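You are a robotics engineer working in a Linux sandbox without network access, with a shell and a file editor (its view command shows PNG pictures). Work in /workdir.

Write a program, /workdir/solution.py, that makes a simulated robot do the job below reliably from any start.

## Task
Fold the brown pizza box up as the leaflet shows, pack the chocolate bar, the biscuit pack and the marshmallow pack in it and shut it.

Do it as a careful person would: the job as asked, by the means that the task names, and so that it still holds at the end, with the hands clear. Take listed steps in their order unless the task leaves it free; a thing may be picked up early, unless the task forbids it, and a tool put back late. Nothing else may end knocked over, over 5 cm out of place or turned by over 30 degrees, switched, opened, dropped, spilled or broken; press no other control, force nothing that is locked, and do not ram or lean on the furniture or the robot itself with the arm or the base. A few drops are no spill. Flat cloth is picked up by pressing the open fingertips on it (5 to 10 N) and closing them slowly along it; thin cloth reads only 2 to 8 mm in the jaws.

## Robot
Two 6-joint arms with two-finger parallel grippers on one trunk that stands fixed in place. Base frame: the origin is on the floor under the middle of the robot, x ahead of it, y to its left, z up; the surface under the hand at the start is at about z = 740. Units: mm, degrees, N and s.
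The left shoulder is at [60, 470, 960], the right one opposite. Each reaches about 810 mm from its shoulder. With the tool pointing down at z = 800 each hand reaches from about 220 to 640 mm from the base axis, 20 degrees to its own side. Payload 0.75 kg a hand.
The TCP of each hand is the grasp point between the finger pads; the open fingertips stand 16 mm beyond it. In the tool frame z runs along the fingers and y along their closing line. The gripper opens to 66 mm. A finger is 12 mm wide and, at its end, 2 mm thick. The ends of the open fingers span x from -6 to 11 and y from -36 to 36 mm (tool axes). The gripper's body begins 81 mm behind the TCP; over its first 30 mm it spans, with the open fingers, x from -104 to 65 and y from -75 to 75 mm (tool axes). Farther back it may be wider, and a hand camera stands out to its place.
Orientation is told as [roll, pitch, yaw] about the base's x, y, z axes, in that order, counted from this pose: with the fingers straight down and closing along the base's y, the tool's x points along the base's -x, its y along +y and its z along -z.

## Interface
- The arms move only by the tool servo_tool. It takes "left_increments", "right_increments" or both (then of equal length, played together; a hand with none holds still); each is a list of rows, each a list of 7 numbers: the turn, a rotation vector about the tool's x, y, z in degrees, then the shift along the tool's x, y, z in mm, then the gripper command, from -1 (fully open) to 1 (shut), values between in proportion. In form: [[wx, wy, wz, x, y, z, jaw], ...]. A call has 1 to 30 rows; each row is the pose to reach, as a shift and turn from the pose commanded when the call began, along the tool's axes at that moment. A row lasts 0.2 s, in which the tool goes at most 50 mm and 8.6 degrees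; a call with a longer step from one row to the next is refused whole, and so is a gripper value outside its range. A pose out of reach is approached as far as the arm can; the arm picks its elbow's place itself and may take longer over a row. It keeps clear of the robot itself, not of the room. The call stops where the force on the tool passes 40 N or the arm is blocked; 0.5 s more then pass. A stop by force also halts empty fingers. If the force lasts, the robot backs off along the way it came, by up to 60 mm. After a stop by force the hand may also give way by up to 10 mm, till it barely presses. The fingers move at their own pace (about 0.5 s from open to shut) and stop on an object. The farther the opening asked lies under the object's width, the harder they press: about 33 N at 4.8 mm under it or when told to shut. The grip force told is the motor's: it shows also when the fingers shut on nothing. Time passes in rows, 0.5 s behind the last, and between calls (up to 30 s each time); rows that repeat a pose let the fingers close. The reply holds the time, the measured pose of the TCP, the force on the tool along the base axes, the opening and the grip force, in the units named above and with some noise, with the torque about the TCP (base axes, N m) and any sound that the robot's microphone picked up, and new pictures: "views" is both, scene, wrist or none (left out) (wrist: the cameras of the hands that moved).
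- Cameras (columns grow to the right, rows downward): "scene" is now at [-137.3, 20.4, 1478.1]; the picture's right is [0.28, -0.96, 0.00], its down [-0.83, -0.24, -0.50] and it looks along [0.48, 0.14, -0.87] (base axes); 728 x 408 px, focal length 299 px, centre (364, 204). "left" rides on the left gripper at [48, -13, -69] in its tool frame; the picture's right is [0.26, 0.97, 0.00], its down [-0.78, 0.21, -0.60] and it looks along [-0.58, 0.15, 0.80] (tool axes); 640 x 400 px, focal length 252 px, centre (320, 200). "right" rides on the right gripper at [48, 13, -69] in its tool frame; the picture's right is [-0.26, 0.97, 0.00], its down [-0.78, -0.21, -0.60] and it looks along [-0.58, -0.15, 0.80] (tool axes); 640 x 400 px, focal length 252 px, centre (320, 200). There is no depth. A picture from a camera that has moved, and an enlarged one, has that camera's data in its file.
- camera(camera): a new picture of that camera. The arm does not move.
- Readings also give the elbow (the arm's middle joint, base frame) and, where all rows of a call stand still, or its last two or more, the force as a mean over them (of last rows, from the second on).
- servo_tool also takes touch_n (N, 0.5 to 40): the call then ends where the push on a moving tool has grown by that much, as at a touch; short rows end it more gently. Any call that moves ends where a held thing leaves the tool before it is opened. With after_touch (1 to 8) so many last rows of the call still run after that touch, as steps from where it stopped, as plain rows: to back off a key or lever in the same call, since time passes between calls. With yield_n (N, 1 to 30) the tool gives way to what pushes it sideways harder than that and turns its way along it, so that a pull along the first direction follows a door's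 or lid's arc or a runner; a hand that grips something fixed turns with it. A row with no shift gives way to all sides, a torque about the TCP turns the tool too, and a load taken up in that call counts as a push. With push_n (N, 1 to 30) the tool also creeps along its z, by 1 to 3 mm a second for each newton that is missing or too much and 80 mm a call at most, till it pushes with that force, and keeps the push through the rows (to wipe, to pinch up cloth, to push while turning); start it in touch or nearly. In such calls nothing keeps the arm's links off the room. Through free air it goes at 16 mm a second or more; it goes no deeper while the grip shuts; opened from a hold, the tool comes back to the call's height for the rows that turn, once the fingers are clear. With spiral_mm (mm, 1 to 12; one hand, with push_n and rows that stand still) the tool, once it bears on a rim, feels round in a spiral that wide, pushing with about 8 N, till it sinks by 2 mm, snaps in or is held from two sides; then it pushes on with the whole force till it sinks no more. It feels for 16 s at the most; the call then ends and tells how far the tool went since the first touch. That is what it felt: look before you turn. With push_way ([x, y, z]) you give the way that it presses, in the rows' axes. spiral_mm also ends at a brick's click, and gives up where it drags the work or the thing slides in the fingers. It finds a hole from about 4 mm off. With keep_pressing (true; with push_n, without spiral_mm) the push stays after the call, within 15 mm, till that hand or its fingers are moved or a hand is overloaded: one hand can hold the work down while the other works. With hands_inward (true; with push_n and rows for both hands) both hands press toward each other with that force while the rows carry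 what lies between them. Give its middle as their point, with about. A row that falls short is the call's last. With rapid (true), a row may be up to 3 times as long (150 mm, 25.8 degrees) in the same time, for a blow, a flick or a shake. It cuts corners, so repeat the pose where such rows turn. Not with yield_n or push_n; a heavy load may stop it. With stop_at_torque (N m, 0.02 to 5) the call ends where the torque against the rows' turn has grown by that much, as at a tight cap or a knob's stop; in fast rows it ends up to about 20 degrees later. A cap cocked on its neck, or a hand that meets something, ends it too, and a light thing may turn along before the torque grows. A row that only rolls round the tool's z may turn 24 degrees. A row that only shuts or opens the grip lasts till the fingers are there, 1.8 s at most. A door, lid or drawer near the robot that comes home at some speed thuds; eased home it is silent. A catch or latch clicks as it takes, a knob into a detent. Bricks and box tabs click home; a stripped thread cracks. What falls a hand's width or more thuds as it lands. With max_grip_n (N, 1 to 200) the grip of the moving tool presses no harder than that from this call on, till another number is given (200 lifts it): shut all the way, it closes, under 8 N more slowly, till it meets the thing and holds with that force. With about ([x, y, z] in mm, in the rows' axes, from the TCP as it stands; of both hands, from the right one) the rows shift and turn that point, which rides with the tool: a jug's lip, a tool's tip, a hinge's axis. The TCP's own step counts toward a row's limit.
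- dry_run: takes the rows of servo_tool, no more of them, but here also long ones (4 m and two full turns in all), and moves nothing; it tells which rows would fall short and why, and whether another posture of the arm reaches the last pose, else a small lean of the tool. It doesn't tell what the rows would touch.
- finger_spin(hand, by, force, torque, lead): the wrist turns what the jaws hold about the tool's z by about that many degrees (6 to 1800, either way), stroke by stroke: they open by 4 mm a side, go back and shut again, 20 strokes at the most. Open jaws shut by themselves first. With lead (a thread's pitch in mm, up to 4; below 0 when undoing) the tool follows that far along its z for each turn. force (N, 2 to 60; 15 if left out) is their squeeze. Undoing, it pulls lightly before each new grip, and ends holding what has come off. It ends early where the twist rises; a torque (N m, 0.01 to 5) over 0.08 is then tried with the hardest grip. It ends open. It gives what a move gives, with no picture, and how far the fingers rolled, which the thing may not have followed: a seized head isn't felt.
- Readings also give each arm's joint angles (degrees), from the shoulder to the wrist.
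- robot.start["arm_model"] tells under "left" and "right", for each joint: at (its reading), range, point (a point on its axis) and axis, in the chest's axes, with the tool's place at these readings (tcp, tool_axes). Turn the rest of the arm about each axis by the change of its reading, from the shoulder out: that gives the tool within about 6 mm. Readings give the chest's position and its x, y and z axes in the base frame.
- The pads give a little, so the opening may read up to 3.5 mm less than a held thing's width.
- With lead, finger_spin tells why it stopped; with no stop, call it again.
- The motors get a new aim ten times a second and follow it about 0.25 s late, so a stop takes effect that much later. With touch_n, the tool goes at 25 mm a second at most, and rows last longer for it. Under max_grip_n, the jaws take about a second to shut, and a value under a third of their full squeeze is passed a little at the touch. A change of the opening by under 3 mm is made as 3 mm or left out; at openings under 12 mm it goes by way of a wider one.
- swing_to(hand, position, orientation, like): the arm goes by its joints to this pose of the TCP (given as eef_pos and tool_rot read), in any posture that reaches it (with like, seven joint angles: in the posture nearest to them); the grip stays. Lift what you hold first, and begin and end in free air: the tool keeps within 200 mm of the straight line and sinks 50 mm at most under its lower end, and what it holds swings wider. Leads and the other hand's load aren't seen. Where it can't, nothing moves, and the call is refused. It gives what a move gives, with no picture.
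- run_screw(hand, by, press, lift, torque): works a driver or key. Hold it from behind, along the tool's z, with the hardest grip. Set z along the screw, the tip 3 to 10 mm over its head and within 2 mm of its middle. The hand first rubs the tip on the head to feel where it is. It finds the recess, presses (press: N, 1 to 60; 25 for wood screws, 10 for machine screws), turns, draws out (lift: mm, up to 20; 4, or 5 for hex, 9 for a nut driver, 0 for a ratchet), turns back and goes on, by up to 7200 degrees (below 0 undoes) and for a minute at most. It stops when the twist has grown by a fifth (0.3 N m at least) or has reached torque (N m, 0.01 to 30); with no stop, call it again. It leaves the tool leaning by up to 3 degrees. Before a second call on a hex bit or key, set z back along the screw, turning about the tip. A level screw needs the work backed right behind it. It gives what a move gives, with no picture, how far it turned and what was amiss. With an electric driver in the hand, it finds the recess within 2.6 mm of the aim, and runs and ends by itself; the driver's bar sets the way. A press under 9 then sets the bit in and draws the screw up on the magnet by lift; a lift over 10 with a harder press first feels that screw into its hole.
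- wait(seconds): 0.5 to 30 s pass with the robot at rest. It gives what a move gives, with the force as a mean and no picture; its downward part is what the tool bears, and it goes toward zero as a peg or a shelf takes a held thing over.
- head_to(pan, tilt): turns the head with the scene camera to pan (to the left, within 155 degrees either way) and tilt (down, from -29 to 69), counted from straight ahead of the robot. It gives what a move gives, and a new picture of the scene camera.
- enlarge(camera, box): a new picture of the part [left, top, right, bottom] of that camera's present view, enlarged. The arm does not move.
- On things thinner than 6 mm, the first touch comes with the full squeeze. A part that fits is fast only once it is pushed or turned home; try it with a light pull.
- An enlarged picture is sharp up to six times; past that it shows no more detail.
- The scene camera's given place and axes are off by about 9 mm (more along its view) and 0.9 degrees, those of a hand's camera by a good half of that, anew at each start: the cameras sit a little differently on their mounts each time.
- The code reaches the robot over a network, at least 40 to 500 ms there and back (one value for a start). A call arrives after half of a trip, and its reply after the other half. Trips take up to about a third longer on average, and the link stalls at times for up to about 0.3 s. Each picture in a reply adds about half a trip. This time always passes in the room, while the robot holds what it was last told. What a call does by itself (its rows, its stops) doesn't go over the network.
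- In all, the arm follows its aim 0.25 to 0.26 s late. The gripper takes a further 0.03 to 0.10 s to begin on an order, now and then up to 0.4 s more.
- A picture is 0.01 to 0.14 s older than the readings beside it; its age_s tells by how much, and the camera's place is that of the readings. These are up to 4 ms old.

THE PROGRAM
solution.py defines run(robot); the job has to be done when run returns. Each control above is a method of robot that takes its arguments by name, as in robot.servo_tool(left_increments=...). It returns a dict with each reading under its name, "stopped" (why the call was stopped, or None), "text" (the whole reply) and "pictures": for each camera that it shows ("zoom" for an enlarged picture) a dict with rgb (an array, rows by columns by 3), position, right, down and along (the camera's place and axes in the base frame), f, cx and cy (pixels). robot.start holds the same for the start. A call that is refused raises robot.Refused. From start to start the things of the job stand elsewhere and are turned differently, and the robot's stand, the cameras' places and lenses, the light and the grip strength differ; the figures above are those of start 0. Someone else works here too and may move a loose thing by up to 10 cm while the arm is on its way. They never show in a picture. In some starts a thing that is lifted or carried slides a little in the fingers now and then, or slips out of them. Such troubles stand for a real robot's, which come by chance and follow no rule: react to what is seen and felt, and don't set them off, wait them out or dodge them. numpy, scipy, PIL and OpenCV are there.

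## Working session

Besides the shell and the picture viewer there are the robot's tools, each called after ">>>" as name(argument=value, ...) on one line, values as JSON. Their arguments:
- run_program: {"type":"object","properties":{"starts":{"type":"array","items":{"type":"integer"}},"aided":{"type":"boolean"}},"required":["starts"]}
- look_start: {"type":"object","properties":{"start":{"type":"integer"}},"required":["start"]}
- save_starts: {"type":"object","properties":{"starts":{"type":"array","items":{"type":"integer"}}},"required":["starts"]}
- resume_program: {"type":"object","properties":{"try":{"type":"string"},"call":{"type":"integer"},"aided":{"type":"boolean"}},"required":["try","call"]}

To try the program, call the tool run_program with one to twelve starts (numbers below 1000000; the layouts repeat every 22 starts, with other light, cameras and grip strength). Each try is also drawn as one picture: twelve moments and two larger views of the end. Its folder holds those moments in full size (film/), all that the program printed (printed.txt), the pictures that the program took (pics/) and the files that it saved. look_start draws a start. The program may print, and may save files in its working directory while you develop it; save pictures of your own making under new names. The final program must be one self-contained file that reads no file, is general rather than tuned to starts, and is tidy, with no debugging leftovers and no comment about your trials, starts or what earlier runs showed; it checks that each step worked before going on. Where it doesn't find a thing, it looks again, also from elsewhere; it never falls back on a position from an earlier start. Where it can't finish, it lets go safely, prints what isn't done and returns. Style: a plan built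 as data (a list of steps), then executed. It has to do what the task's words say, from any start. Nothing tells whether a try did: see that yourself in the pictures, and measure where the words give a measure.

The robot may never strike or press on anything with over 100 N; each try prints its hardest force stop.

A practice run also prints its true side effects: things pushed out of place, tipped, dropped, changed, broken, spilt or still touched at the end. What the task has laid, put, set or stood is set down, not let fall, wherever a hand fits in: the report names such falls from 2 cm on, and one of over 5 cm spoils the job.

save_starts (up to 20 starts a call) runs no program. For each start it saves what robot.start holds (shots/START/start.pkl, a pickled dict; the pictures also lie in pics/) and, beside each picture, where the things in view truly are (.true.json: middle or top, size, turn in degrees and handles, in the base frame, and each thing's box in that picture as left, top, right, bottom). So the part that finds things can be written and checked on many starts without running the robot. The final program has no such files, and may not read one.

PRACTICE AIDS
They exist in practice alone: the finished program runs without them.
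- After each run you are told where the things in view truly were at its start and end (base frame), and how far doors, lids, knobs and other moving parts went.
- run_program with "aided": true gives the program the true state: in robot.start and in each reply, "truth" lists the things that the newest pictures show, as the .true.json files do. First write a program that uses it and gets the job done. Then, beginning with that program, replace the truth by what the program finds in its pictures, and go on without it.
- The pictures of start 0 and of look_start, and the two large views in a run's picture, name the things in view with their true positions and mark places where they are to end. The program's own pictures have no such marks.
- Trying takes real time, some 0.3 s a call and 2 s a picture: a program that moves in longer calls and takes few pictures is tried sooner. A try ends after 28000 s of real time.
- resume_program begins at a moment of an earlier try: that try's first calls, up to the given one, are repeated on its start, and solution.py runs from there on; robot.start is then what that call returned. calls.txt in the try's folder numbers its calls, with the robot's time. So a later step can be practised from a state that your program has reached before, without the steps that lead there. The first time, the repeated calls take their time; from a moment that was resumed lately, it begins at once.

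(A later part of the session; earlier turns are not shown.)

```bash
cd /workdir && cat src/a_head.py src/b_arm.py src/c_card.py src/e_move.py dev/hooks.py build.py L
```

```text
"""Folds a pizza box from its flat blank, packs three packs in it and shuts it.

Lengths are in mm, angles in degrees, forces in N. The box frame has its origin on the table under the
middle of the box's floor, Y toward the lid, X toward the box's right side and Z up.
"""
import re

import cv2
import numpy as np
from scipy.spatial.transform import Rotation

TABLE = 740.
HANDS = ('left', 'right')
X, Y, Z = np.eye(3)


class Failed(Exception):
    """A step could not be done."""


def unit(v):
    return np.asarray(v, float) / np.linalg.norm(v)


def turn(vector):
    """The rotation matrix of a rotation vector."""
    return cv2.Rodrigues(np.radians(np.asarray(vector, float)))[0]


def turn_of(R):
    return np.degrees(Rotation.from_matrix(R).as_rotvec())


def frame(z, y):
    """Tool axes with the fingers along z, closing as nearly along y as that allows."""
    z = unit(z)
    y = unit(y - z * (y @ z))
    return np.c_[np.cross(y, z), y, z]


def wrap(angle):
    return (angle + 180) % 360 - 180


# ---------------------------------------------------------------------------------------------- arms

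SHOULDER = {'left': np.array([60., 470, 960]), 'right': np.array([60., -470, 960])}
PLATE = 170., 880.                                      # front edge and top of the plate that bears the arms
UPPER_ARM, FOREARM, HAND = 305.9, 300., 199.8
DOWN = np.diag([-1., 1, -1])
FLANGE = np.array([[0., 0, 1], [0, 1, 0], [-1, 0, 0]])
STIFFNESS = np.array([3.2, 7., 4.6, 1.1, 1.9, .6])      # N m per degree
PLAY = np.array([.13, .71, .37, .12, .16, .15])         # how far friction keeps each joint behind its aim
TIP_X, TIP_Z = 3.7, 16.5                                # middle of a fingertip's edge in the tool frame


def joints_of(hand, p, R):
    """Joint angles of the elbow-up posture."""
    W = p - HAND * R[:, 2] - SHOULDER[hand]
    D = min(np.linalg.norm(W), UPPER_ARM + FOREARM - 1)
    rise = np.arctan2(W[2], np.hypot(*W[:2])) + np.arccos((UPPER_ARM ** 2 + D * D - FOREARM ** 2) / (2 * UPPER_ARM * D))
    bend = np.arccos((D * D - UPPER_ARM ** 2 - FOREARM ** 2) / (2 * UPPER_ARM * FOREARM))
    q = np.degrees([np.arctan2(W[1], W[0]), -rise, bend])
    Q = (turn(Z * q[0]) @ turn(Y * (q[1] + q[2]))).T @ R @ FLANGE.T
    wrist = [np.arctan2(Q[1, 0], -Q[2, 0]), np.arccos(np.clip(Q[0, 0], -1, 1)), np.arctan2(Q[0, 1], Q[0, 2])]
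    return np.r_[q, np.degrees(wrist)]


def chain(hand, q):
    """The tool's place and axes, and a point and the axis of each joint."""
    p, R, points, axes = SHOULDER[hand], np.eye(3), [], []
    for angle, axis, length in zip(q, (Z, Y, Y, X, Y, X), (0, UPPER_ARM, FOREARM, 0, 0, HAND)):
        R = R @ turn(axis * angle)
        points.append(p)
        axes.append(R @ axis)
        p = p + length * R[:, 0]
    return p, R @ FLANGE, np.array(points), np.array(axes)


def block(low, high):
    return np.array([[x, y, z] for x in (low[0], high[0]) for y in (low[1], high[1]) for z in (low[2], high[2])], float)


def gripper_blocks(lens):
    return [block((-32, -75, -115), (28, 75, -81)), block((-32, -30, -230), (32, 30, -115)),
            block((-108, -24, -150), (-30, 24, -98)), block((30, lens - 12, -100), (66, lens + 12, -62))]


BLOCKS = {'left': gripper_blocks(-13), 'right': gripper_blocks(13)}
GRIPPER = {hand: np.vstack(BLOCKS[hand]) for hand in HANDS}


def arm_hulls(hand, q, width):
    """The arm as convex pieces, each given by its corners (base frame)."""
    p, R, points, _ = chain(hand, q)
    parts = [np.vstack([block((-2, s * width / 2, 17), (9.5, s * (width / 2 + 1), 17)),
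                        block((-26, s * width / 2, -81), (35, s * (width / 2 + 28), -45))]) for s in (-1, 1)]
    link = block((-38,) * 3, (38,) * 3)
    return ([part @ R.T + p for part in parts + BLOCKS[hand]]
            + [np.vstack([link + points[k], link + points[k + 1]]) for k in (1, 2)])


def read_pose(reply, hand):
    return (np.array(reply[hand + '_eef_pos'], float),
            Rotation.from_euler('xyz', reply[hand + '_tool_rot'], degrees=True).as_matrix() @ DOWN)


# ------------------------------------------------------------------------------------------ the blank

def mirror(points, sx=1, sy=1):
    return [(x * sx, y * sy) for x, y in points]


def across(*points):
    return list(points) + mirror(points[::-1], -1)


CARD = 3.
EAR = [(94.5, 93.2), (141.1, 93.2), (141.1, 132), (131.3, 152.4), (94.5, 152.4)]
WING = [(87.3, 151.5), (103.5, 161), (118.5, 177), (127, 192), (130.5, 207), (130.5, 306.5), (87.3, 323)]
TAB = [(34, -201), (67.5, -201), (66.5, -206), (35, -206)]
# Each panel: the panel it hangs on, a point of its crease, the way it lies from there, its flat outlines.
PANELS = {
    'floor': (None, (0, 0), (0, 1), [across((93, -96.6), (93, 96.7))]),
    'front': ('floor', (0, -96.6), (0, -1), [across((93.5, -96.6), (93.5, -147.7))]),
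    'rim': ('front', (0, -147.7), (0, -1), [across((89.5, -147.7), (89.5, -154.2))]),
    'inner': ('rim', (0, -154.2), (0, -1), [across((89.4, -154.2), (86.8, -202.3)), TAB, mirror(TAB, -1)]),
    'back': ('floor', (0, 96.7), (0, 1), [across((92.5, 96.7), (92.5, 147.5))]),
    'lid': ('back', (0, 147.5), (0, 1), [across((87.3, 147.5), (87.3, 331))]),
    'flap': ('lid', (0, 331), (0, 1), [across((83.2, 331), (71, 372.7))])}
for _sign, _side in ((1, 'right'), (-1, 'left')):
    PANELS[_side + ' side'] = ('floor', (91.5 * _sign, 0), (_sign, 0),
                               [mirror([(91.5, -93.2), (143, -93.2), (143, 93.2), (91.5, 93.2)], _sign)])
    PANELS[_side + ' front ear'] = (_side + ' side', (0, -93.2), (0, -1), [mirror(EAR, _sign, -1)])
    PANELS[_side + ' back ear'] = (_side + ' side', (0, 93.2), (0, 1), [mirror(EAR, _sign)])
    PANELS[_side + ' wing'] = ('lid', (87.3 * _sign, 0), (_sign, 0), [mirror(WING, _sign)])
NAMES = list(PANELS)
OUTLINES = [(i, np.array(points, float)) for i, name in enumerate(NAMES) for points in PANELS[name][3]]


def panel_frames(angles):
    """For each panel, the rotation and shift from the flat blank to the box frame (angles: one a panel)."""
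    R, t = np.tile(np.eye(3), (len(NAMES), 1, 1)), np.zeros((len(NAMES), 3))
    for i, name in enumerate(NAMES[1:], 1):
        parent, crease, way, _ = PANELS[name]
        k, crease = NAMES.index(parent), np.array([*crease, CARD / 2])
        fold = turn(np.array([way[1], -way[0], 0]) * angles[i])
        R[i], t[i] = R[k] @ fold, R[k] @ (crease - fold @ crease) + t[k]
    return R, t


def card_hulls(frames):
    return [np.vstack([np.c_[points, np.full(len(points), z)] for z in (0, CARD)]) @ frames[0][i].T + frames[1][i]
            for i, points in OUTLINES]


def edge_samples(step=5.):
    """Points on the edges of both faces of each panel: their panels, flat places and edge directions."""
    rows = []
    for i, points in OUTLINES:
        for a, b in zip(points, np.roll(points, -1, 0)):
            count = max(1, int(np.linalg.norm(b - a) / step))
            rows += [[i, *(a + (k + .5) / count * (b - a)), z, *unit(b - a), 0] for k in range(count) for z in (0, CARD)]
    rows = np.array(rows)
    return rows[:, 0].astype(int), rows[:, 1:4], rows[:, 4:]


EDGE_PANEL, EDGE_POINT, EDGE_WAY = edge_samples()


def place(frames, panels, points):
    return np.einsum('nij,nj->ni', frames[0][panels], points) + frames[1][panels]


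def on_panel(name, point, angles):
    """Where a point of the flat blank lies when the creases named stand at these angles."""
    return place(panel_frames([angles.get(k, 0.) for k in NAMES]), [NAMES.index(name)], np.array([point], float))[0]


def finger_samples():
    """Points on the outline of the open fingertips (tool frame), edge directions and points inside."""
    rows = []
    for s in (-1, 1):
        near, far = np.array([8.8, 33.3 * s, 17.]), np.array([-1.5, 33.3 * s, 17.])
        for start, way, spots in ((near, far - near, np.linspace(.2, .8, 6)),
                                  (far, np.array([-.14, 0, -1]), np.linspace(2, 10, 5)),
                                  (near, np.array([.2, .46 * s, -1]), np.linspace(2, 14, 7))):
            rows += [[start + u * way, unit(way), (near + far) / 2 - 10 * Z] for u in spots]
    return np.array(rows).transpose(1, 0, 2)


FINGER_POINT, FINGER_WAY, FINGER_INSIDE = finger_samples()


# --------------------------------------------------------------------------------------------- moving

OPEN = 66.


class Goal:
    """Where a hand is to be: its true pose, its opening and the force it is to exert (base frame).

    What is left out stays as it was. A goal marked free is reached by the joints instead of on a line.
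    """

    def __init__(self, p=None, R=None, width=None, push=None, free=False):
        self.p, self.R, self.width, self.push, self.free = p, R, width, push, free

    def after(self, last):
        return Goal(*[getattr(last, k) if getattr(self, k) is None else getattr(self, k)
                      for k in ('p', 'R', 'width', 'push')], self.free)


class Arms:
    """Moves the hands to true poses, allowing for joint offsets, joint friction and softness."""

    def __init__(self, robot, eye):
        self.robot, self.eye, self.reply = robot, eye, robot.start
        self.goal, self.sent, self.q, self.way = {}, {}, {}, {}
        for hand in HANDS:
            self.take_over(hand, min(OPEN, self.width(hand)))

    def call(self, name, **arguments):
        reply = getattr(self.robot, name)(**arguments)
        DEV.called(reply)  # DEV
        if 'left_eef_pos' in reply:
            self.reply = reply
        return reply

    def width(self, hand):
        return self.reply[hand + '_grip_width']

    def force(self, hand):
        return np.array(self.reply[hand + '_contact_force'], float)

    def torque(self, hand):
        return np.array(self.reply[hand + '_wrist_torque'], float)

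    def pose(self, hand):
        """Where the hand truly is."""
        return chain(hand, joints_of(hand, *read_pose(self.reply, hand)) + self.eye.offsets(hand))[:2]

    def take_over(self, hand, width):
        """Starts afresh from where the hand is read to be."""
        self.sent[hand] = read_pose(self.reply, hand)
        self.q[hand], self.way[hand] = joints_of(hand, *self.sent[hand]), np.zeros(6)
        self.goal[hand] = Goal(*self.pose(hand), width, np.zeros(3))

    def trim(self, hand):
        """In free air: takes what the hand lies off its goal into the next move."""
        if DEV.fake: return  # DEV
        (p, R), (p_goal, R_goal) = read_pose(self.reply, hand), chain(hand, self.q[hand])[:2]
        self.sent[hand] = (self.sent[hand][0] + .8 * (p - p_goal), turn(.8 * turn_of(R @ R_goal.T)) @ self.sent[hand][1])

    def rows(self, hand, goals, speed, spin):
        rows, last = [], self.goal[hand]
        for goal in goals:
            goal = goal.after(last)
            if goal.free:
                qa, qb = joints_of(hand, last.p, last.R), joints_of(hand, goal.p, goal.R)

                def between(u):
                    return chain(hand, qa + u * (qb - qa))[:2]
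            else:
                def between(u):
                    return last.p + u * (goal.p - last.p), turn(u * turn_of(goal.R @ last.R.T)) @ last.R
            poses = [between(u) for u in np.linspace(0, 1, 9)]
            count = 8 * max(max(np.linalg.norm(b[0] - a[0]) / speed, np.linalg.norm(turn_of(b[1] @ a[1].T)) / spin)
                            for a, b in zip(poses, poses[1:]))
            count = max(1, int(np.ceil(max(count, np.linalg.norm(goal.push - last.push) / 7) - 1e-3)))
            rows += [Goal(*between(u), goal.width, last.push + u * (goal.push - last.push))
                     for u in np.arange(1, count + 1) / count]
            last = goal
        return rows

    def command(self, hand, goal):
        """The pose to ask for, so that the hand comes to its goal."""
        q = joints_of(hand, goal.p, goal.R) - self.eye.offsets(hand)
        self.way[hand] = np.clip(self.way[hand] * (not goal.push.any()) + wrap(q - self.q[hand]) / .1, -1, 1)
        self.q[hand] = q
        if DEV.fake: return goal.p, goal.R  # DEV
        p, _, points, axes = chain(hand, q)
        lead = PLAY * self.way[hand] + np.cross(axes, p - points) @ goal.push / 1000 / STIFFNESS
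        lead[1] -= .23 + .0031 * (np.linalg.norm((p - SHOULDER[hand])[:2]) - 450)
        lead[4] -= .12
        return chain(hand, q + lead)[:2]

    def move(self, paths, speed=28., spin=6.5, views=None, carrying=False, **options):
        """Takes each hand named through its goals; a hand that presses on something keeps pressing."""
        paths = {hand: self.rows(hand, goals, speed, spin) for hand, goals in paths.items()}
        paths.update({hand: [goal] for hand, goal in self.goal.items() if hand not in paths and goal.push.any()})
        count = max(map(len, paths.values()))
        for first in range(0, count, 30):
            arguments = dict(options, views=views) if views and first + 30 >= count else dict(options)
            for hand, rows in paths.items():
                (p0, R0), increments = self.sent[hand], []
                for k in range(first, min(count, first + 30)):
                    self.goal[hand] = goal = rows[min(k, len(rows) - 1)]
                    self.sent[hand] = p, R = self.command(hand, goal)
                    increments.append(np.r_[turn_of(R0.T @ R), R0.T @ (p - p0), 1 - 2 * goal.width / OPEN].tolist())
                arguments[hand + '_increments'] = increments
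            reply = self.call('servo_tool', **arguments)
            if reply['stopped']:
                row = re.search(r'row (\d+)', reply['stopped'])
                done = first + (int(row[1]) if row else 0)
                rest = {hand: rows[min(done, len(rows) - 1):] for hand, rows in paths.items()}
                for hand in paths:
                    self.take_over(hand, rest[hand][0].width)
                if carrying or not row or 'held thing' not in reply['stopped']:
                    raise Failed(f'a move was stopped: {reply["stopped"]}')
                return self.move(rest, speed, spin, views, **options)
        return reply

import pickle, traceback, base64
np.set_printoptions(precision=1, suppress=True, linewidth=220)
SHORT = {'front wall': 'front', 'wall top': 'rim', 'inner wall': 'inner', 'back wall': 'back', 'right lid wing': 'right wing', 'left lid wing': 'left wing', 'lid flap': 'flap', 'front flap': 'flap', 'tuck flap': 'flap'}
def abbr(k): return ''.join(w[0] for w in k.split()) if ' ' in k else k
class Dev:
    def __init__(s): s.n = 0; s.things = {}; s.f = open('log.txt', 'w'); s.fake = False; s.reply = None
    def called(s, r):
        s.n += 1; t = r.get('truth')
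        for x in (t['things'] if isinstance(t, dict) else t) if t else []:
            k = x['name'].replace('brown pizza box ', ''); s.things[SHORT.get(k, k)] = x
        heard = [l for l in r.get('text', '').split('\n') if 'sound' in l.lower() or 'heard' in l.lower()]
        if heard: s.log('   HEARD', heard)
        if r.get('stopped'): s.log('   STOP', r['stopped'][:120])
    def log(s, *a): print(s.n, *a, file=s.f); s.f.flush()
    def true(s, k): return s.things[k]['now'] if k in s.things else np.nan
    def state(s, job, tag=''):
        e = job.eye; b = s.things.get('brown pizza box')
        s.log(tag, 'box', e.x[e.BOX], round(getattr(e, 'share', 0), 2), *([b['centre'], b['yaw'] % 360, b['tilt']] if b else []), ' '.join(f'{abbr(k)} {e.angle(k):.0f}~{e.doubt(k):.0f}/{s.true(k):.0f}' for k in NAMES[1:] if abs(e.angle(k)) > 1 or abs(s.true(k)) > 1))
    def hand(s, job, h, tag='', *panels):
        o, B = job.eye.box(); p, R = job.arms.pose(h); w = job.arms.width(h); g = job.arms.goal[h]
        s.log(tag, h[0], *[np.int32(np.round(B.T @ (p + R @ [low_corner(B.T @ R), k * w / 2, TIP_Z] - o))) for k in (-1, 1)], 'F', np.int32(B.T @ job.arms.force(h)), 'w', w, 'g', job.arms.reply[h + '_grasp_force'], *[f'{abbr(k)} {s.true(k):.1f}' for k in panels])
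    def look(s, job, h): job.arms.call('camera', camera=h)
    def draw(s, job):
        if s.fake: return
        view, x, goal, miss = job.eye.last; im = np.uint8(255 * (view.rgb / 255.) ** .7).copy(); pose, fr = job.eye.scene(view, x); im[view.hidden[::2, ::2] > 0, 2] |= 64
        for i, P in OUTLINES:
            Q = np.c_[P, np.full(len(P), 1.5)] @ fr[0][i].T + fr[1][i]
            if ((Q - pose[0]) @ pose[1][:, 2] > 10).all(): cv2.polylines(im, [np.int32(view.project(pose, Q) * 4)], True, (255, 0, 255), 1, cv2.LINE_AA, 2)
        for u, m in zip(goal, miss): cv2.circle(im, tuple(np.int32(u + .5).tolist()), 1, (255, 255, 0) if abs(m) < 1.5 else (255, 0, 0), -1)
        cv2.imwrite(f'fit{s.n:03d}_{view.camera}.jpg', im[:, :, ::-1])
    def save(s, job, k):
        if s.fake: return
        d = dict(n=s.n, things=s.things, eye={a: b for a, b in vars(job.eye).items() if a != 'last'}, goal={h: vars(g) for h, g in job.arms.goal.items()}, arms={a: getattr(job.arms, a) for a in ('sent', 'q', 'way')},
                 job={a: b for a, b in vars(job).items() if a not in ('eye', 'arms') and not isinstance(b, View)})
        pickle.dump(d, open(f'ck{k:02d}.pkl', 'wb'))
    def load(s, job, blob):
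        d = pickle.loads(base64.b64decode(blob)); s.n = d['n']; s.things = d['things']; vars(job.eye).update(d['eye']); vars(job.arms).update(d['arms']); vars(job).update(d['job'])
        job.arms.goal = {h: Goal(**g) for h, g in d['goal'].items()}
DEV = Dev()
AID = True
"""python3 build.py EXPERIMENT.py [RUNDIR K]   |   python3 build.py final"""
import sys,glob,base64,pickle,re,py_compile
parts=[open(f).read() for f in sorted(glob.glob('/workdir/src/[a-f]_*.py'))]
if sys.argv[1]=='final':
    t=''.join(parts)+open('/workdir/src/g_plan.py').read()
    t=''.join(l for l in t.splitlines(True) if not l.rstrip().endswith('# DEV'))
else:
    res=None
    if len(sys.argv)>2:
        d=glob.glob(f'/workdir/runs/{sys.argv[2]}*')[0]; k=int(sys.argv[3]); raw=open(f'{d}/ck{k:02d}.pkl','rb').read()
        D=pickle.loads(raw); D['n']=int(sys.argv[4]) if len(sys.argv)>4 else D['n']; res=(k,base64.b64encode(pickle.dumps(D)).decode()); print('resume',d.split('/')[-1],'call',D['n'])
    t=''.join(parts)+'\n'+open('/workdir/dev/hooks.py').read()+f'RESUME = {res!r}\n'+open(sys.argv[1]).read()+'\n'+open('/workdir/dev/run.py').read()
open('/workdir/solution.py','w').write(t); py_compile.compile('/workdir/solution.py',doraise=True)
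#!/bin/bash
cat /workdir/runs/$1*/log.txt | sed 's/dR \[[^]]*\]//; s/  */ /g; s/\[ /[/g' | cut -c1-${2:-190}
```

>>> resume_program(try="029_start14", call=9, aided=true)

```text
start 14: the program ran to its end; ended at 126 s after 45 calls; force stops 1, the hardest at 41 N; side effects: treat box right side is still touched; picture: runs/044_start14/film.png
truly, at the start (base frame, mm): brown pizza box middle [388.0, -53.0, 741.0], turned -176.0 degrees; chocolate bar middle [351.0, 333.0, 748.0], turned -100.0 degrees; brown pizza box inside top [388.0, -54.0, 743.0], turned -176.0 degrees; biscuit pack middle [461.0, 275.0, 751.0], turned -115.0 degrees; marshmallow pack middle [577.0, 292.0, 751.0], turned 71.0 degrees; brown pizza box right side middle [271.0, -61.0, 741.0], turned to 0.0 degrees (shut 90.0, open 0.0); brown pizza box right back ear middle [280.0, -183.0, 741.0], turned to 0.0 degrees (shut 90.0, open 0.0); brown pizza box right front ear middle [262.0, 61.0, 741.0], turned to -0.0 degrees (shut 90.0, open 0.0); brown pizza box front wall middle [379.0, 69.0, 741.0], turned to -0.0 degrees (shut 90.0, open 0.0); brown pizza box back wall middle [397.0, -174.0, 741.0], turned to -0.0 degrees (shut 90.0, open 0.0); brown pizza box wall top middle [376.0, 98.0, 741.0], turned to -0.0 degrees (shut 90.0, open 0.0); brown pizza box inner wall middle [374.0, 127.0, 741.0], turned to 0.0 degrees (shut 90.0, open 0.0); brown pizza box left side middle [505.0, -44.0, 741.0], turned to 0.0 degrees (shut 90.0, open 0.0); brown pizza box right lid wing middle [299.0, -303.0, 741.0], turned to 0.0 degrees (shut 90.0, open 0.0); brown pizza box left back ear middle [514.0, -165.0, 741.0], turned to 0.0 degrees (shut 90.0, open 0.0); brown pizza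 box left front ear middle [495.0, 78.0, 741.0], turned to -0.0 degrees (shut 90.0, open 0.0)
truly, at the end (base frame, mm): brown pizza box middle [400.0, -48.0, 741.0], turned -177.0 degrees; chocolate bar middle [351.0, 333.0, 748.0], turned -100.0 degrees; brown pizza box inside top [400.0, -50.0, 743.0], turned -177.0 degrees; biscuit pack middle [461.0, 275.0, 751.0], turned -115.0 degrees; marshmallow pack middle [577.0, 292.0, 751.0], turned 71.0 degrees; brown pizza box right side middle [325.0, -52.0, 761.0], turned to 130.9 degrees (shut 90.0, open 0.0); brown pizza box right back ear middle [331.0, -173.0, 761.0], turned to 0.3 degrees (shut 90.0, open 0.0); brown pizza box back wall middle [405.0, -170.0, 742.0], turned to 0.0 degrees (shut 90.0, open 0.0); brown pizza box right front ear middle [319.0, 71.0, 761.0], turned to 0.3 degrees (shut 90.0, open 0.0); brown pizza box front wall middle [394.0, 74.0, 742.0], turned to 0.0 degrees (shut 90.0, open 0.0); brown pizza box left side middle [517.0, -43.0, 742.0], turned to 0.7 degrees (shut 90.0, open 0.0); brown pizza box wall top middle [393.0, 103.0, 742.0], turned to 0.0 degrees (shut 90.0, open 0.0); brown pizza box left back ear middle [522.0, -164.0, 742.0], turned to 0.1 degrees (shut 90.0, open 0.0); brown pizza box right lid wing middle [304.0, -296.0, 742.0], turned to 0.0 degrees (shut 90.0, open 0.0); brown pizza box lid middle [411.0, -287.0, 742.0], turned to -0.0 degrees (shut 90.0, open 0.0); brown pizza box inner wall middle [391.0, 131.0, 742.0], turned to 0.0 degrees (shut 90.0, open 0.0)
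truly, parts that move: brown pizza box right side turns from 90 (shut) to 0 (open) degrees: 0 at the start, 0 to 130.9 on the way, 130.9 at the end; brown pizza box right back ear turns from 90 (shut) to 0 (open) degrees: 0 at the start, 0 to 0.8 on the way, 0.3 at the end; brown pizza box right front ear turns from 90 (shut) to 0 (open) degrees: -0 at the start, -0 to 0.7 on the way, 0.3 at the end; brown pizza box front wall turns from 90 (shut) to 0 (open) degrees: -0 at the start, -0 to 0.1 on the way, 0 at the end; brown pizza box back wall turns from 90 (shut) to 0 (open) degrees: -0 at the start, -0.1 to -0 on the way, 0 at the end; brown pizza box wall top turns from 90 (shut) to 0 (open) degrees: -0 at the start, -0 to -0 on the way, 0 at the end; brown pizza box inner wall turns from 90 (shut) to 0 (open) degrees: 0 at the start, 0 to 0 on the way, 0 at the end; brown pizza box left side turns from 90 (shut) to 0 (open) degrees: 0 at the start, 0 to 0.7 on the way, 0.7 at the end
EXC run_path>.Failed: a move was stopped: stopped in row 21 (right hand): the force on the tool passed its limit at 41 N (the readings are from after the stop); the commanded pose is now the measured one
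```

```bash
cd /workdir && ./L 044 160; ls runs/044_start14/pics | tail -12
```

```text
10 == 2 near
11 rest 0 r [80 33 22] [146 33 22] F [0 0 2] w 66.0 g 0.0 rs 0.0
21 seat -1.3 -40 r [83 37 2] [149 39 0] F [-2 -3 21] w 66.0 g 0.1 rs 0.0
22 closed 61.1 r [85 38 2] [144 39 0] F [-1 -1 21] w 59.3 g 11.6 rs 0.2
23 rolled 45.0 r [86 37 2] [121 36 28] F [2 1 20] w 43.4 g 0.1 rs 0.9
24 rest 1 r [84 33 17] [150 33 17] F [-2 -4 -3] w 66.0 g 0.1 rs 0.9
34 seat -1.8 -40 r [85 36 1] [151 38 -1] F [0 -1 19] w 66.0 g 0.1 rs 0.9
35 closed 61.1 r [86 37 1] [143 39 -1] F [-1 -1 23] w 56.9 g 12.3 rs 1.0
36 rolled 46.0 r [90 36 2] [131 37 33] F [7 6 24] w 50.4 g 10.1 rs 41.6
37 rest 17 r [86 36 16] [152 37 16] F [-2 -3 -3] w 65.8 g 0.1 rs 17.2
42 seat 0.0 -37 r [85 36 2] [151 37 1] F [-1 -3 23] w 65.9 g 0.1 rs 17.2
43 closed 59.1 r [87 36 2] [141 38 1] F [-1 -1 19] w 54.3 g 12.8 rs 17.1
44 rolled 63.0 r [92 36 2] [129 37 32] F [9 7 23] w 46.5 g 10.0 rs 57.3
45 rest 27 r [83 35 17] [149 35 16] F [-2 -3 -4] w 65.9 g 0.1 rs 26.9
46 pinched r [87 34 37] [89 34 37] F [2 2 2] w 2.1 g 32.0 rs 86.9
47 bent 126 r [69 35 30] [70 35 31] F [4 4 3] w 2.0 g 32.2 rs 124.3
48 bent 90 r [89 35 37] [91 35 37] F [-1 -1 8] w 1.8 g 32.3 rs 90.3
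53 anchored r [53 36 1] [119 37 1] F [-1 -2 21] w 66.0 g 0.2 rs 64.9
54 STOP stopped in row 21 (right hand): the force on the tool passed its limit at 41 N (the readings are from after the stop); t
54 ~~~^^^^^^^^^^^^^^^^^^^^^^^^^^^^^^^^^^^^^
 File "solution.py", line 833, in press_over
 arms.move({hand: [closing(angle, np.interp(angle, (100, 160), (0, 3))) for angle in angles] + [Goal(), Goal()]}, spin=4, max_grip_n=200, views='wrist')
 ~~~~~~~~~^^^^^^^^^^^^^^^^^^^^^^^^^^^^^^^^^^^^^^^^^^^^^^^^^^^^^^^^^^^^^^^^^^^^^^^^^^^^^^^^^^^^^^^^^^^^^^^^^^^^^^^^^^^^^^^^^^^^^^^^^^^^^^^^^^^^^^^^^^^^^^
 File "solution.py", line 537, in move
 raise Failed(f'a move was stopped: {reply["stopped"]}')
<run_path>.Failed: a move was stopped: stopped in row 21 (right hand): the force on the tool passed its limit at 41 N (the readings are from after the stop); th

061_right.json
061_right.png
063_right.json
063_right.png
064_right.json
064_right.png
066_right.json
066_right.png
068_right.json
068_right.png
073_right.json
073_right.png
```

View /workdir/runs/044_start14/film.png

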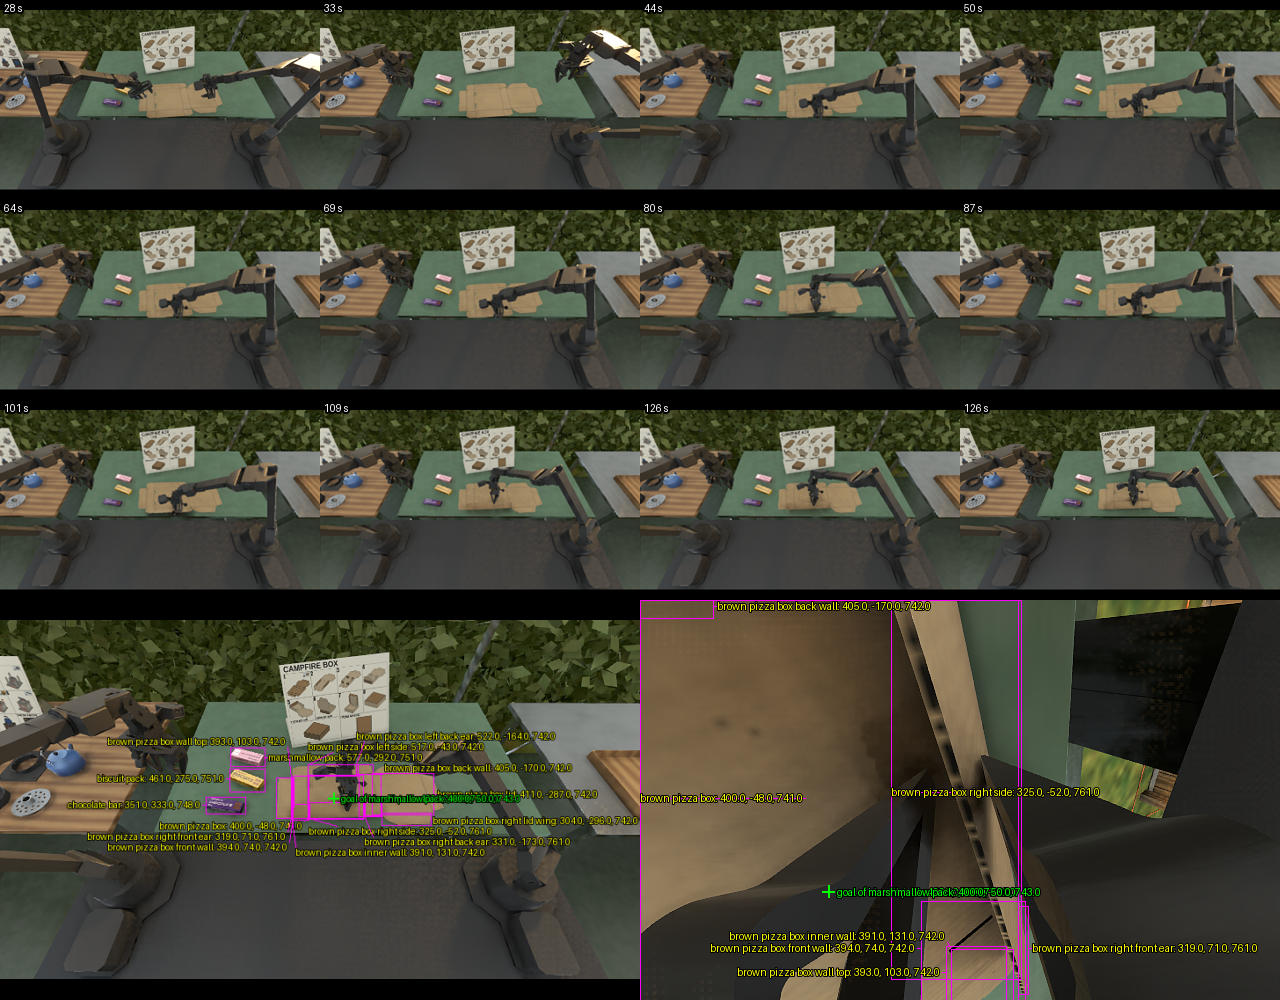

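```bash
cd /workdir && ls runs/044_start14 | head -30; tail -3 runs/044_start14/calls.txt | cut -c1-600; cat dev/run.py; cat dev/fake2.py
```

```text
calls.txt
film
film.png
fit011_right.jpg
fit024_right.jpg
fit037_right.jpg
fit045_right.jpg
fit050_right.jpg
log.txt
pics
printed.txt
solution.py
52 119.9 s servo_tool
53 121.4 s servo_tool
54 126.2 s servo_tool
def run(robot):
    DEV.fake = robot.fake_box if type(robot).__name__ == 'Fake' else False; DEV.n = -1; DEV.called(robot.start)
    job = Job(robot); first = 0
    if RESUME and not DEV.fake:
        first = RESUME[0] + 1; DEV.load(job, RESUME[1]); job.overview = View('scene', job.arms.call('camera', camera='scene')['pictures']['scene'], job.arms.reply)
    try:
        for k, (what, step, args) in list(enumerate(PLAN))[first:]:
            DEV.log('==', k, what); step(job, *args); DEV.state(job, f'ck{k}'); DEV.save(job, k)
    except Exception:
        DEV.log(traceback.format_exc()[-700:]); print('EXC', traceback.format_exc()[-200:])
"""kinematics-only stand-in: python3 dev/fake2.py START..  (reach, step size, clearance, python errors of solution.py)"""
import sys,os,pickle,json,numpy as np
os.chdir('/workdir/tmp'); sys.path.insert(0,'/workdir/dev'); import body
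from scipy.spatial.transform import Rotation as Rot
from scipy.spatial import cKDTree
class Fake:
    class Refused(Exception): pass
    def __init__(s,n,G):
        s.G=G; s.start=pickle.load(open(f'/workdir/shots/{n}/start.pkl','rb')); d={}
        for c in ['scene','left','right']:
            for x in json.load(open(f'/workdir/shots/{n}/pics/000_{c}.true.json'))['things']: d[x['name']]=x
        s.things=d; b=d['brown pizza box']; s.fake_box=[*b['centre'][:2],b['yaw']%360]
        s.st=dict(s.start,left_grasp_force=10,right_grasp_force=10); s.n=0; s.w={'left':66,'right':66}; s.P={h:G['read_pose'](s.st,h) for h in s.w}; s.rows=0; s.pics=0; s.msgs=[]
    def chk(s,h,p,R):
        G=s.G; q=G['joints_of'](h,p,R); D=np.linalg.norm(p-199.8*R[:,2]-G['SHOULDER'][h]); bad=[]
        if D>600: bad.append(f'far{D:.0f}')
        if q[4]<8 or q[4]>125: bad.append('pitch')
        if q[1]+78.8>69.5: bad.append('sh')
        if abs(q[3])>170 or abs(q[5])>172: bad.append('roll')
        p0,R0=s.P[h]
        if np.linalg.norm(p-p0)>49.5 or np.linalg.norm(G['turn_of'](R@R0.T))>8.55: bad.append('STEP')
        o=G['OTHER'][h]; A=body.cloud(h,p,R,s.w[h])
        if np.linalg.norm(p-s.P[o][0])<400:
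            d=body.clearance(A,body.cloud(o,*s.P[o],s.w[o]))
            if d<15: bad.append(f'hands{d:.0f}')
        if A[0][:,2].min()<745: bad.append(f'table{A[0][:,2].min():.0f}')
        Q=np.vstack(A)
        if ((Q[:,0]<178)&(Q[:,2]<895)).any(): bad.append('plate')
        s.P[h]=(p,R); s.st[h+'_eef_pos']=list(p); s.st[h+'_tool_rot']=list(Rot.from_matrix(R@G['DOWN']).as_euler('xyz',degrees=True)); s.st[h+'_grip_width']=s.w[h]
        return f'{s.n}{h[0]}:{",".join(bad)}' if bad else None
    def out(s):
        r=dict(s.st); r['pictures']=dict(s.start['pictures']); r['pictures']['zoom']=r['pictures']['scene']; return r
    def servo_tool(s,**k):
        s.n+=1; P=dict(s.P); ms={}; s.pics+=bool(k.get('views'))
        n=len(k.get('left_increments') or k['right_increments']); s.rows+=n
        for i in range(n):
            for h in ('left','right'):
                if h+'_increments' in k:
                    r=k[h+'_increments'][i]; p,R=P[h]; s.w[h]=max(2,33*(1-r[6])); m=s.chk(h,p+R@r[3:6],R@Rot.from_rotvec(np.radians(r[:3])).as_matrix())
                    if m: ms.setdefault(h,[]).append(m)
        for m in ms.values(): s.msgs.append(m[len(m)//2])
        return s.out()
    def __getattr__(s,name):
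        def f(**k): s.n+=1; s.pics+=1; return s.out()
        return f
for n in (sys.argv[1:] if sys.argv[1]!='all' else range(22)):
    G={'__name__':'x'}; exec(compile(open('/workdir/solution.py').read(),'solution.py','exec'),G)
    f=Fake(int(n),G); G['run'](f); print('start',n,'calls',f.n,'pics',f.pics,'s',f.rows//5,' '.join(f.msgs[:14]),len(f.msgs) or '')
```

```bash
cd /workdir && cat src/d_eye.py
```

```text
# --------------------------------------------------------------------------------------------- seeing

class View:
    """A picture with its camera's data (a hand camera's in the tool frame) and the readings of the arms."""

    def __init__(self, camera, picture, reply):
        self.camera, self.rgb = camera, np.asarray(picture['rgb'])
        self.size = np.array(self.rgb.shape[1::-1])
        self.f, self.centre = picture['f'], np.array([picture['cx'], picture['cy']]) - .5
        self.p = np.array(picture['position'], float)
        self.C = Rotation.from_matrix(np.c_[picture['right'], picture['down'], picture['along']]).as_matrix()
        self.q = {hand: joints_of(hand, *read_pose(reply, hand)) for hand in HANDS}
        self.widths = {hand: reply[hand + '_grip_width'] for hand in HANDS}
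        self.open = camera in HANDS and self.widths[camera] > 65.3
        if camera in HANDS:
            p, R = read_pose(reply, camera)
            self.p, self.C = R.T @ (self.p - p), R.T @ self.C
        self.smooth = cv2.GaussianBlur(self.rgb.astype(np.float32), (0, 0), .8) + 6
        red, self.green, blue = cv2.split(self.smooth)
        self.redness, self.blueness = np.log(red / self.green), np.log(blue / self.green)
        self.brown = 2 * red - self.green - blue
        self.tone = np.clip(np.minimum(self.redness, -.04 - self.blueness) / .08, -1, 1)    # 1 on card, -1 off it
        self.hidden = np.zeros(2 * self.size[::-1], np.uint8)

    def project(self, pose, points):
        d = (points - pose[0]) @ pose[1]
        return self.centre + self.f * d[..., :2] / np.maximum(d[..., 2:], 1)

    def normals(self, pose, points, ways):
        uv = self.project(pose, points)
        n = (self.project(pose, points + .2 * ways) - uv)[:, ::-1] * [1, -1]
        return uv, n / (np.linalg.norm(n, axis=1)[:, None] + 1e-9)

    @staticmethod
    def sample(image, uv):
        uv = np.float32(uv)
        return cv2.remap(image, uv[..., 0], uv[..., 1], cv2.INTER_LINEAR)

    def profiles(self, image, uv, n, steps):
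        line = uv[:, None] + n[:, None] * steps[:, None]
        return np.mean([self.sample(image, line + o * n[:, None, ::-1] * [1, -1]) for o in (-1.5, 0, 1.5)], 0)

    def silhouette(self, pose, hulls):
        """Convex pieces as this camera should see them, drawn at twice the picture's size."""
        mask = np.zeros(2 * self.size[::-1], np.uint8)
        for Q in hulls:
            depth = (Q - pose[0]) @ pose[1][:, 2] - 20
            a, b = np.nonzero((depth[:, None] > 0) & (depth <= 0))
            Q = np.vstack([Q[depth > 0], Q[a] + (Q[b] - Q[a]) * (depth[a] / (depth[a] - depth[b]))[:, None]])
            if len(Q) > 2:
                cv2.fillConvexPoly(mask, cv2.convexHull(np.int32(self.project(pose, Q) * 8 + 2)), 1, shift=2)
        return mask

    def card_edges(self, pose, frames, reach):
        """Matches the outline of the blank with steps from card to table: samples, normals, places found."""
        mask, points = self.silhouette(pose, card_hulls(frames)), place(frames, EDGE_PANEL, EDGE_POINT)
        uv, n = self.normals(pose, points, place(frames, EDGE_PANEL, EDGE_POINT + EDGE_WAY) - points)

        def covered(d, mask=mask):
            at = np.clip(np.round((uv + n * d) * 2 + .5), 0, 2 * self.size - 1).astype(int)
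            return mask[at[:, 1], at[:, 0]] > 0
        n *= np.where(covered(3), -1, 1)[:, None]
        seen = np.nonzero(((points - pose[0]) @ pose[1][:, 2] > 30) & (uv > 6).all(1) & (uv < self.size - 7).all(1)
                          & covered(-2) & ~(covered(1) | covered(3) | covered(5) | covered(0, self.hidden)))[0]
        uv, n, self.expected = uv[seen], n[seen], len(seen)
        if not len(seen):
            return seen, n, uv
        steps = np.arange(-reach - 4, reach + 4.1, .5)
        tone = self.profiles(self.tone, uv, n, steps)
        total, k, rows = np.cumsum(tone, 1), np.arange(8, len(steps) - 8), np.arange(len(seen))
        score = np.minimum(total[:, k - 1] - total[:, k - 8], total[:, k] - total[:, k + 7]) / 7
        score *= (tone[:, k] > 0) & (tone[:, k + 1] <= 0)
        best = np.argmax((score > .2) * (1.5 - abs(steps[k]) / reach + .3 * score), 1)
        uv = uv + n * steps[k[best], None]
        fall = -np.diff(self.profiles(self.brown, uv, n, np.arange(-4, 3.1, .5)))
        fall = np.maximum(fall - .4 * fall.max(1)[:, None], 0) + 1e-6
        uv += n * (fall @ np.arange(-3.75, 3, .5) / fall.sum(1))[:, None]
        found = (score[rows, best] > .2) & (self.sample(self.hidden, 2 * uv[None])[0] == 0)
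        return seen[found], n[found], uv[found]

    def finger_normals(self, mount):
        uv, n = self.normals(mount, FINGER_POINT, FINGER_WAY)
        return uv, n * np.sign(((uv - self.project(mount, FINGER_INSIDE)) * n).sum(1))[:, None]

    def finger_edges(self, mount, reach=4):
        uv, n = self.finger_normals(mount)
        steps = np.arange(-reach - 1, reach + 1.1, .25)
        light = self.profiles(self.green, uv, n, steps)
        rise = light[:, 8:] - light[:, :-8]
        weight = np.maximum(rise - .6 * rise.max(1)[:, None], 0)
        shift = (weight * steps[4:-4]).sum(1) / (weight.sum(1) + 1e-9)
        found = np.nonzero(rise.max(1) > 25)[0]
        return found, n[found], (uv + n * shift[:, None])[found]

    def find_fingers(self):
        """The shift of the camera on its mount at which the open fingertips are where the picture has them."""
        n = self.finger_normals((self.p, self.C))[1]
        grid = np.stack(np.meshgrid(*[np.arange(-r, r + .1) for r in (12, 11, 18)]), -1).reshape(-1, 1, 3)
        uv = self.project((self.p, self.C), FINGER_POINT - grid)
        light = np.log(self.green)
        contrast = np.clip(self.sample(light, uv + 2.5 * n) - self.sample(light, uv - 2.5 * n), -.6, .6)
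        return grid[contrast.mean(1).argmax(), 0]


class Eye:
    """One running estimate, with its covariance, of all that the pictures tell.

    It holds the scene camera's error, each arm's joint offsets and camera mount, the pose of the box
    and the angle of each crease.
    """
    ERROR = {'scene': np.arange(0, 6), 'left': np.arange(6, 18), 'right': np.arange(18, 30)}
    BOX, ANGLES = np.arange(30, 33), np.arange(33, 33 + len(NAMES))

    def __init__(self):
        arm = [1.2, .7, .7, 2, 2, 2, 4, 4, 7, .4, .4, .4]
        spread = np.array([6, 6, 12, .7, .7, .7] + 2 * arm + [.01] * (3 + len(NAMES)))
        self.x, self.P = np.zeros(len(spread)), np.diag(spread ** 2)
        self.mounted = set()

    def offsets(self, hand):
        return self.x[self.ERROR[hand][:6]]

    def box(self, x=None):
        cx, cy, yaw = (self.x if x is None else x)[self.BOX]
        return np.array([cx, cy, TABLE]), turn(Z * yaw)

    def index(self, name):
        return self.ANGLES[NAMES.index(name)]

    def angle(self, name):
        return self.x[self.index(name)]

    def doubt(self, name):
        return self.P[self.index(name), self.index(name)] ** .5

    def expect(self, name, angle, spread):
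        self.forget([self.index(name)], [angle], [spread])

    def forget(self, indices, values, spreads):
        self.x[indices], self.P[indices], self.P[:, indices] = values, 0, 0
        self.P[indices, indices] = np.square(spreads)

    def loosen(self, shift, yaw):
        """Allows for the box having moved."""
        self.P[self.BOX, self.BOX] += np.square([shift, shift, yaw])

    def mount(self, view, x):
        e = x[self.ERROR[view.camera]]
        return view.p + e[6:9], turn(e[9:]) @ view.C

    def camera(self, view, x=None):
        """Where the camera of a view truly is, in the base frame."""
        x = self.x if x is None else x
        e = x[self.ERROR[view.camera]]
        if view.camera == 'scene':
            return view.p + view.C @ e[:3], view.C @ turn(e[3:])
        (p, R), (pm, C) = chain(view.camera, view.q[view.camera] + e[:6])[:2], self.mount(view, x)
        return p + R @ pm, R @ C

    def scene(self, view, x):
        """The camera in the box frame and the panels' frames; x ends with this picture's own small error."""
        (p, C), (origin, B) = self.camera(view, x), self.box(x)
        return (B.T @ (p + x[-6:-3] - origin), B.T @ turn(x[-3:]) @ C), panel_frames(x[self.ANGLES])

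    def hide_arms(self, view):
        hulls = [hull for hand in HANDS for k, hull in enumerate(arm_hulls(hand, view.q[hand] + self.offsets(hand), view.widths[hand]))
                 if hand != view.camera or k < 2]
        view.hidden = cv2.dilate(view.silhouette(self.camera(view), hulls), np.ones((17, 17)))

    def update(self, view, reaches=(14, 8, 4, 3), slack=1.):
        """Fits the estimate to a picture; gives the panel of each edge sample that matches."""
        if view.open and view.camera not in self.mounted:
            self.forget(self.ERROR[view.camera][6:9], view.find_fingers(), [2, 2, 3])
            self.mounted.add(view.camera)
        self.hide_arms(view)
        own = slack * np.array([.3] * 3 + [.1] * 3) * (1 if view.camera in HANDS else .1)
        prior = np.r_[self.x, np.zeros(6)]
        known = np.diag(np.r_[self.x * 0, own ** -2])
        known[:-6, :-6] = np.linalg.inv(self.P)
        x, free = prior.copy(), np.r_[self.ERROR[view.camera], self.BOX, self.ANGLES[1:], -6:0]
        for reach in reaches:
            seen, normal, goal = view.card_edges(*self.scene(view, x), reach)
            tips = view.finger_edges(self.mount(view, x)) if view.open else None

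            def misses(x):
                pose, frames = self.scene(view, x)
                miss = ((view.project(pose, place(frames, EDGE_PANEL[seen], EDGE_POINT[seen])) - goal) * normal).sum(1)
                if tips:
                    uv = view.project(self.mount(view, x), FINGER_POINT[tips[0]])
                    miss = np.r_[miss, ((uv - tips[2]) * tips[1]).sum(1)]
                return miss
            start, first = x, misses(x)
            J = np.zeros((len(first), len(x)))
            for i in free:
                J[:, i] = (misses(x + .01 * np.eye(len(x))[i]) - first) / .01
            for scale in np.geomspace(reach / 2, max(reach / 6, .7), 5):
                miss = first + J @ (x - start)
                weight = (1 + (miss / scale) ** 2) ** -2 / (3 * scale) ** 2
                A = known + J.T @ (J * weight[:, None])
                x = x - np.linalg.solve(A, J.T @ (weight * miss) + known @ (x - prior))
        self.x, self.P = x[:-6], np.linalg.inv(A)[:-6, :-6]
        self.share = (abs(miss[:len(seen)]) < 1.5).sum() / max(1, view.expected)
        self.last = view, x, goal, miss[:len(seen)]  # DEV
        return EDGE_PANEL[seen][abs(miss[:len(seen)]) < 1.5]

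    def table_map(self, view, image, height=0., cell=4.):
        """A picture laid on the table: rows along the base's x from 100, columns along y from -600."""
        x, y = np.meshgrid(np.arange(100, 900, cell), np.arange(-600, 600, cell), indexing='ij')
        return view.sample(image, view.project(self.camera(view), np.dstack([x, y, x * 0 + TABLE + height])))

    def find_blank(self, view):
        """Seeks the flat blank all over the table; gives how well it fits, up to 1."""
        card = (view.redness > 0) & (view.redness < .33) & (view.blueness < -.1) & (view.blueness > -.55)
        seen = self.table_map(view, np.float32(card * 1. - (view.redness < -.1)), CARD)
        best = (-np.inf,)
        for yaw in range(0, 360, 3):
            shape = np.zeros((201, 201), np.uint8)
            for _, points in OUTLINES:
                cv2.fillConvexPoly(shape, np.int32(np.round(points @ turn(Z * yaw)[:2, :2].T / 4 + 100))[:, ::-1], 1)
            kernel = np.float32(2. * shape - cv2.dilate(shape, np.ones((9, 9))))
            score = cv2.filter2D(seen, -1, kernel, borderType=cv2.BORDER_CONSTANT) / abs(kernel).sum()
            row, column = np.unravel_index(score.argmax(), score.shape)
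            best = max(best, (score.max(), 100 + 4 * row, -600 + 4 * column, yaw))
        self.forget(self.BOX, best[1:], [20, 20, 4])
        return best[0]
```

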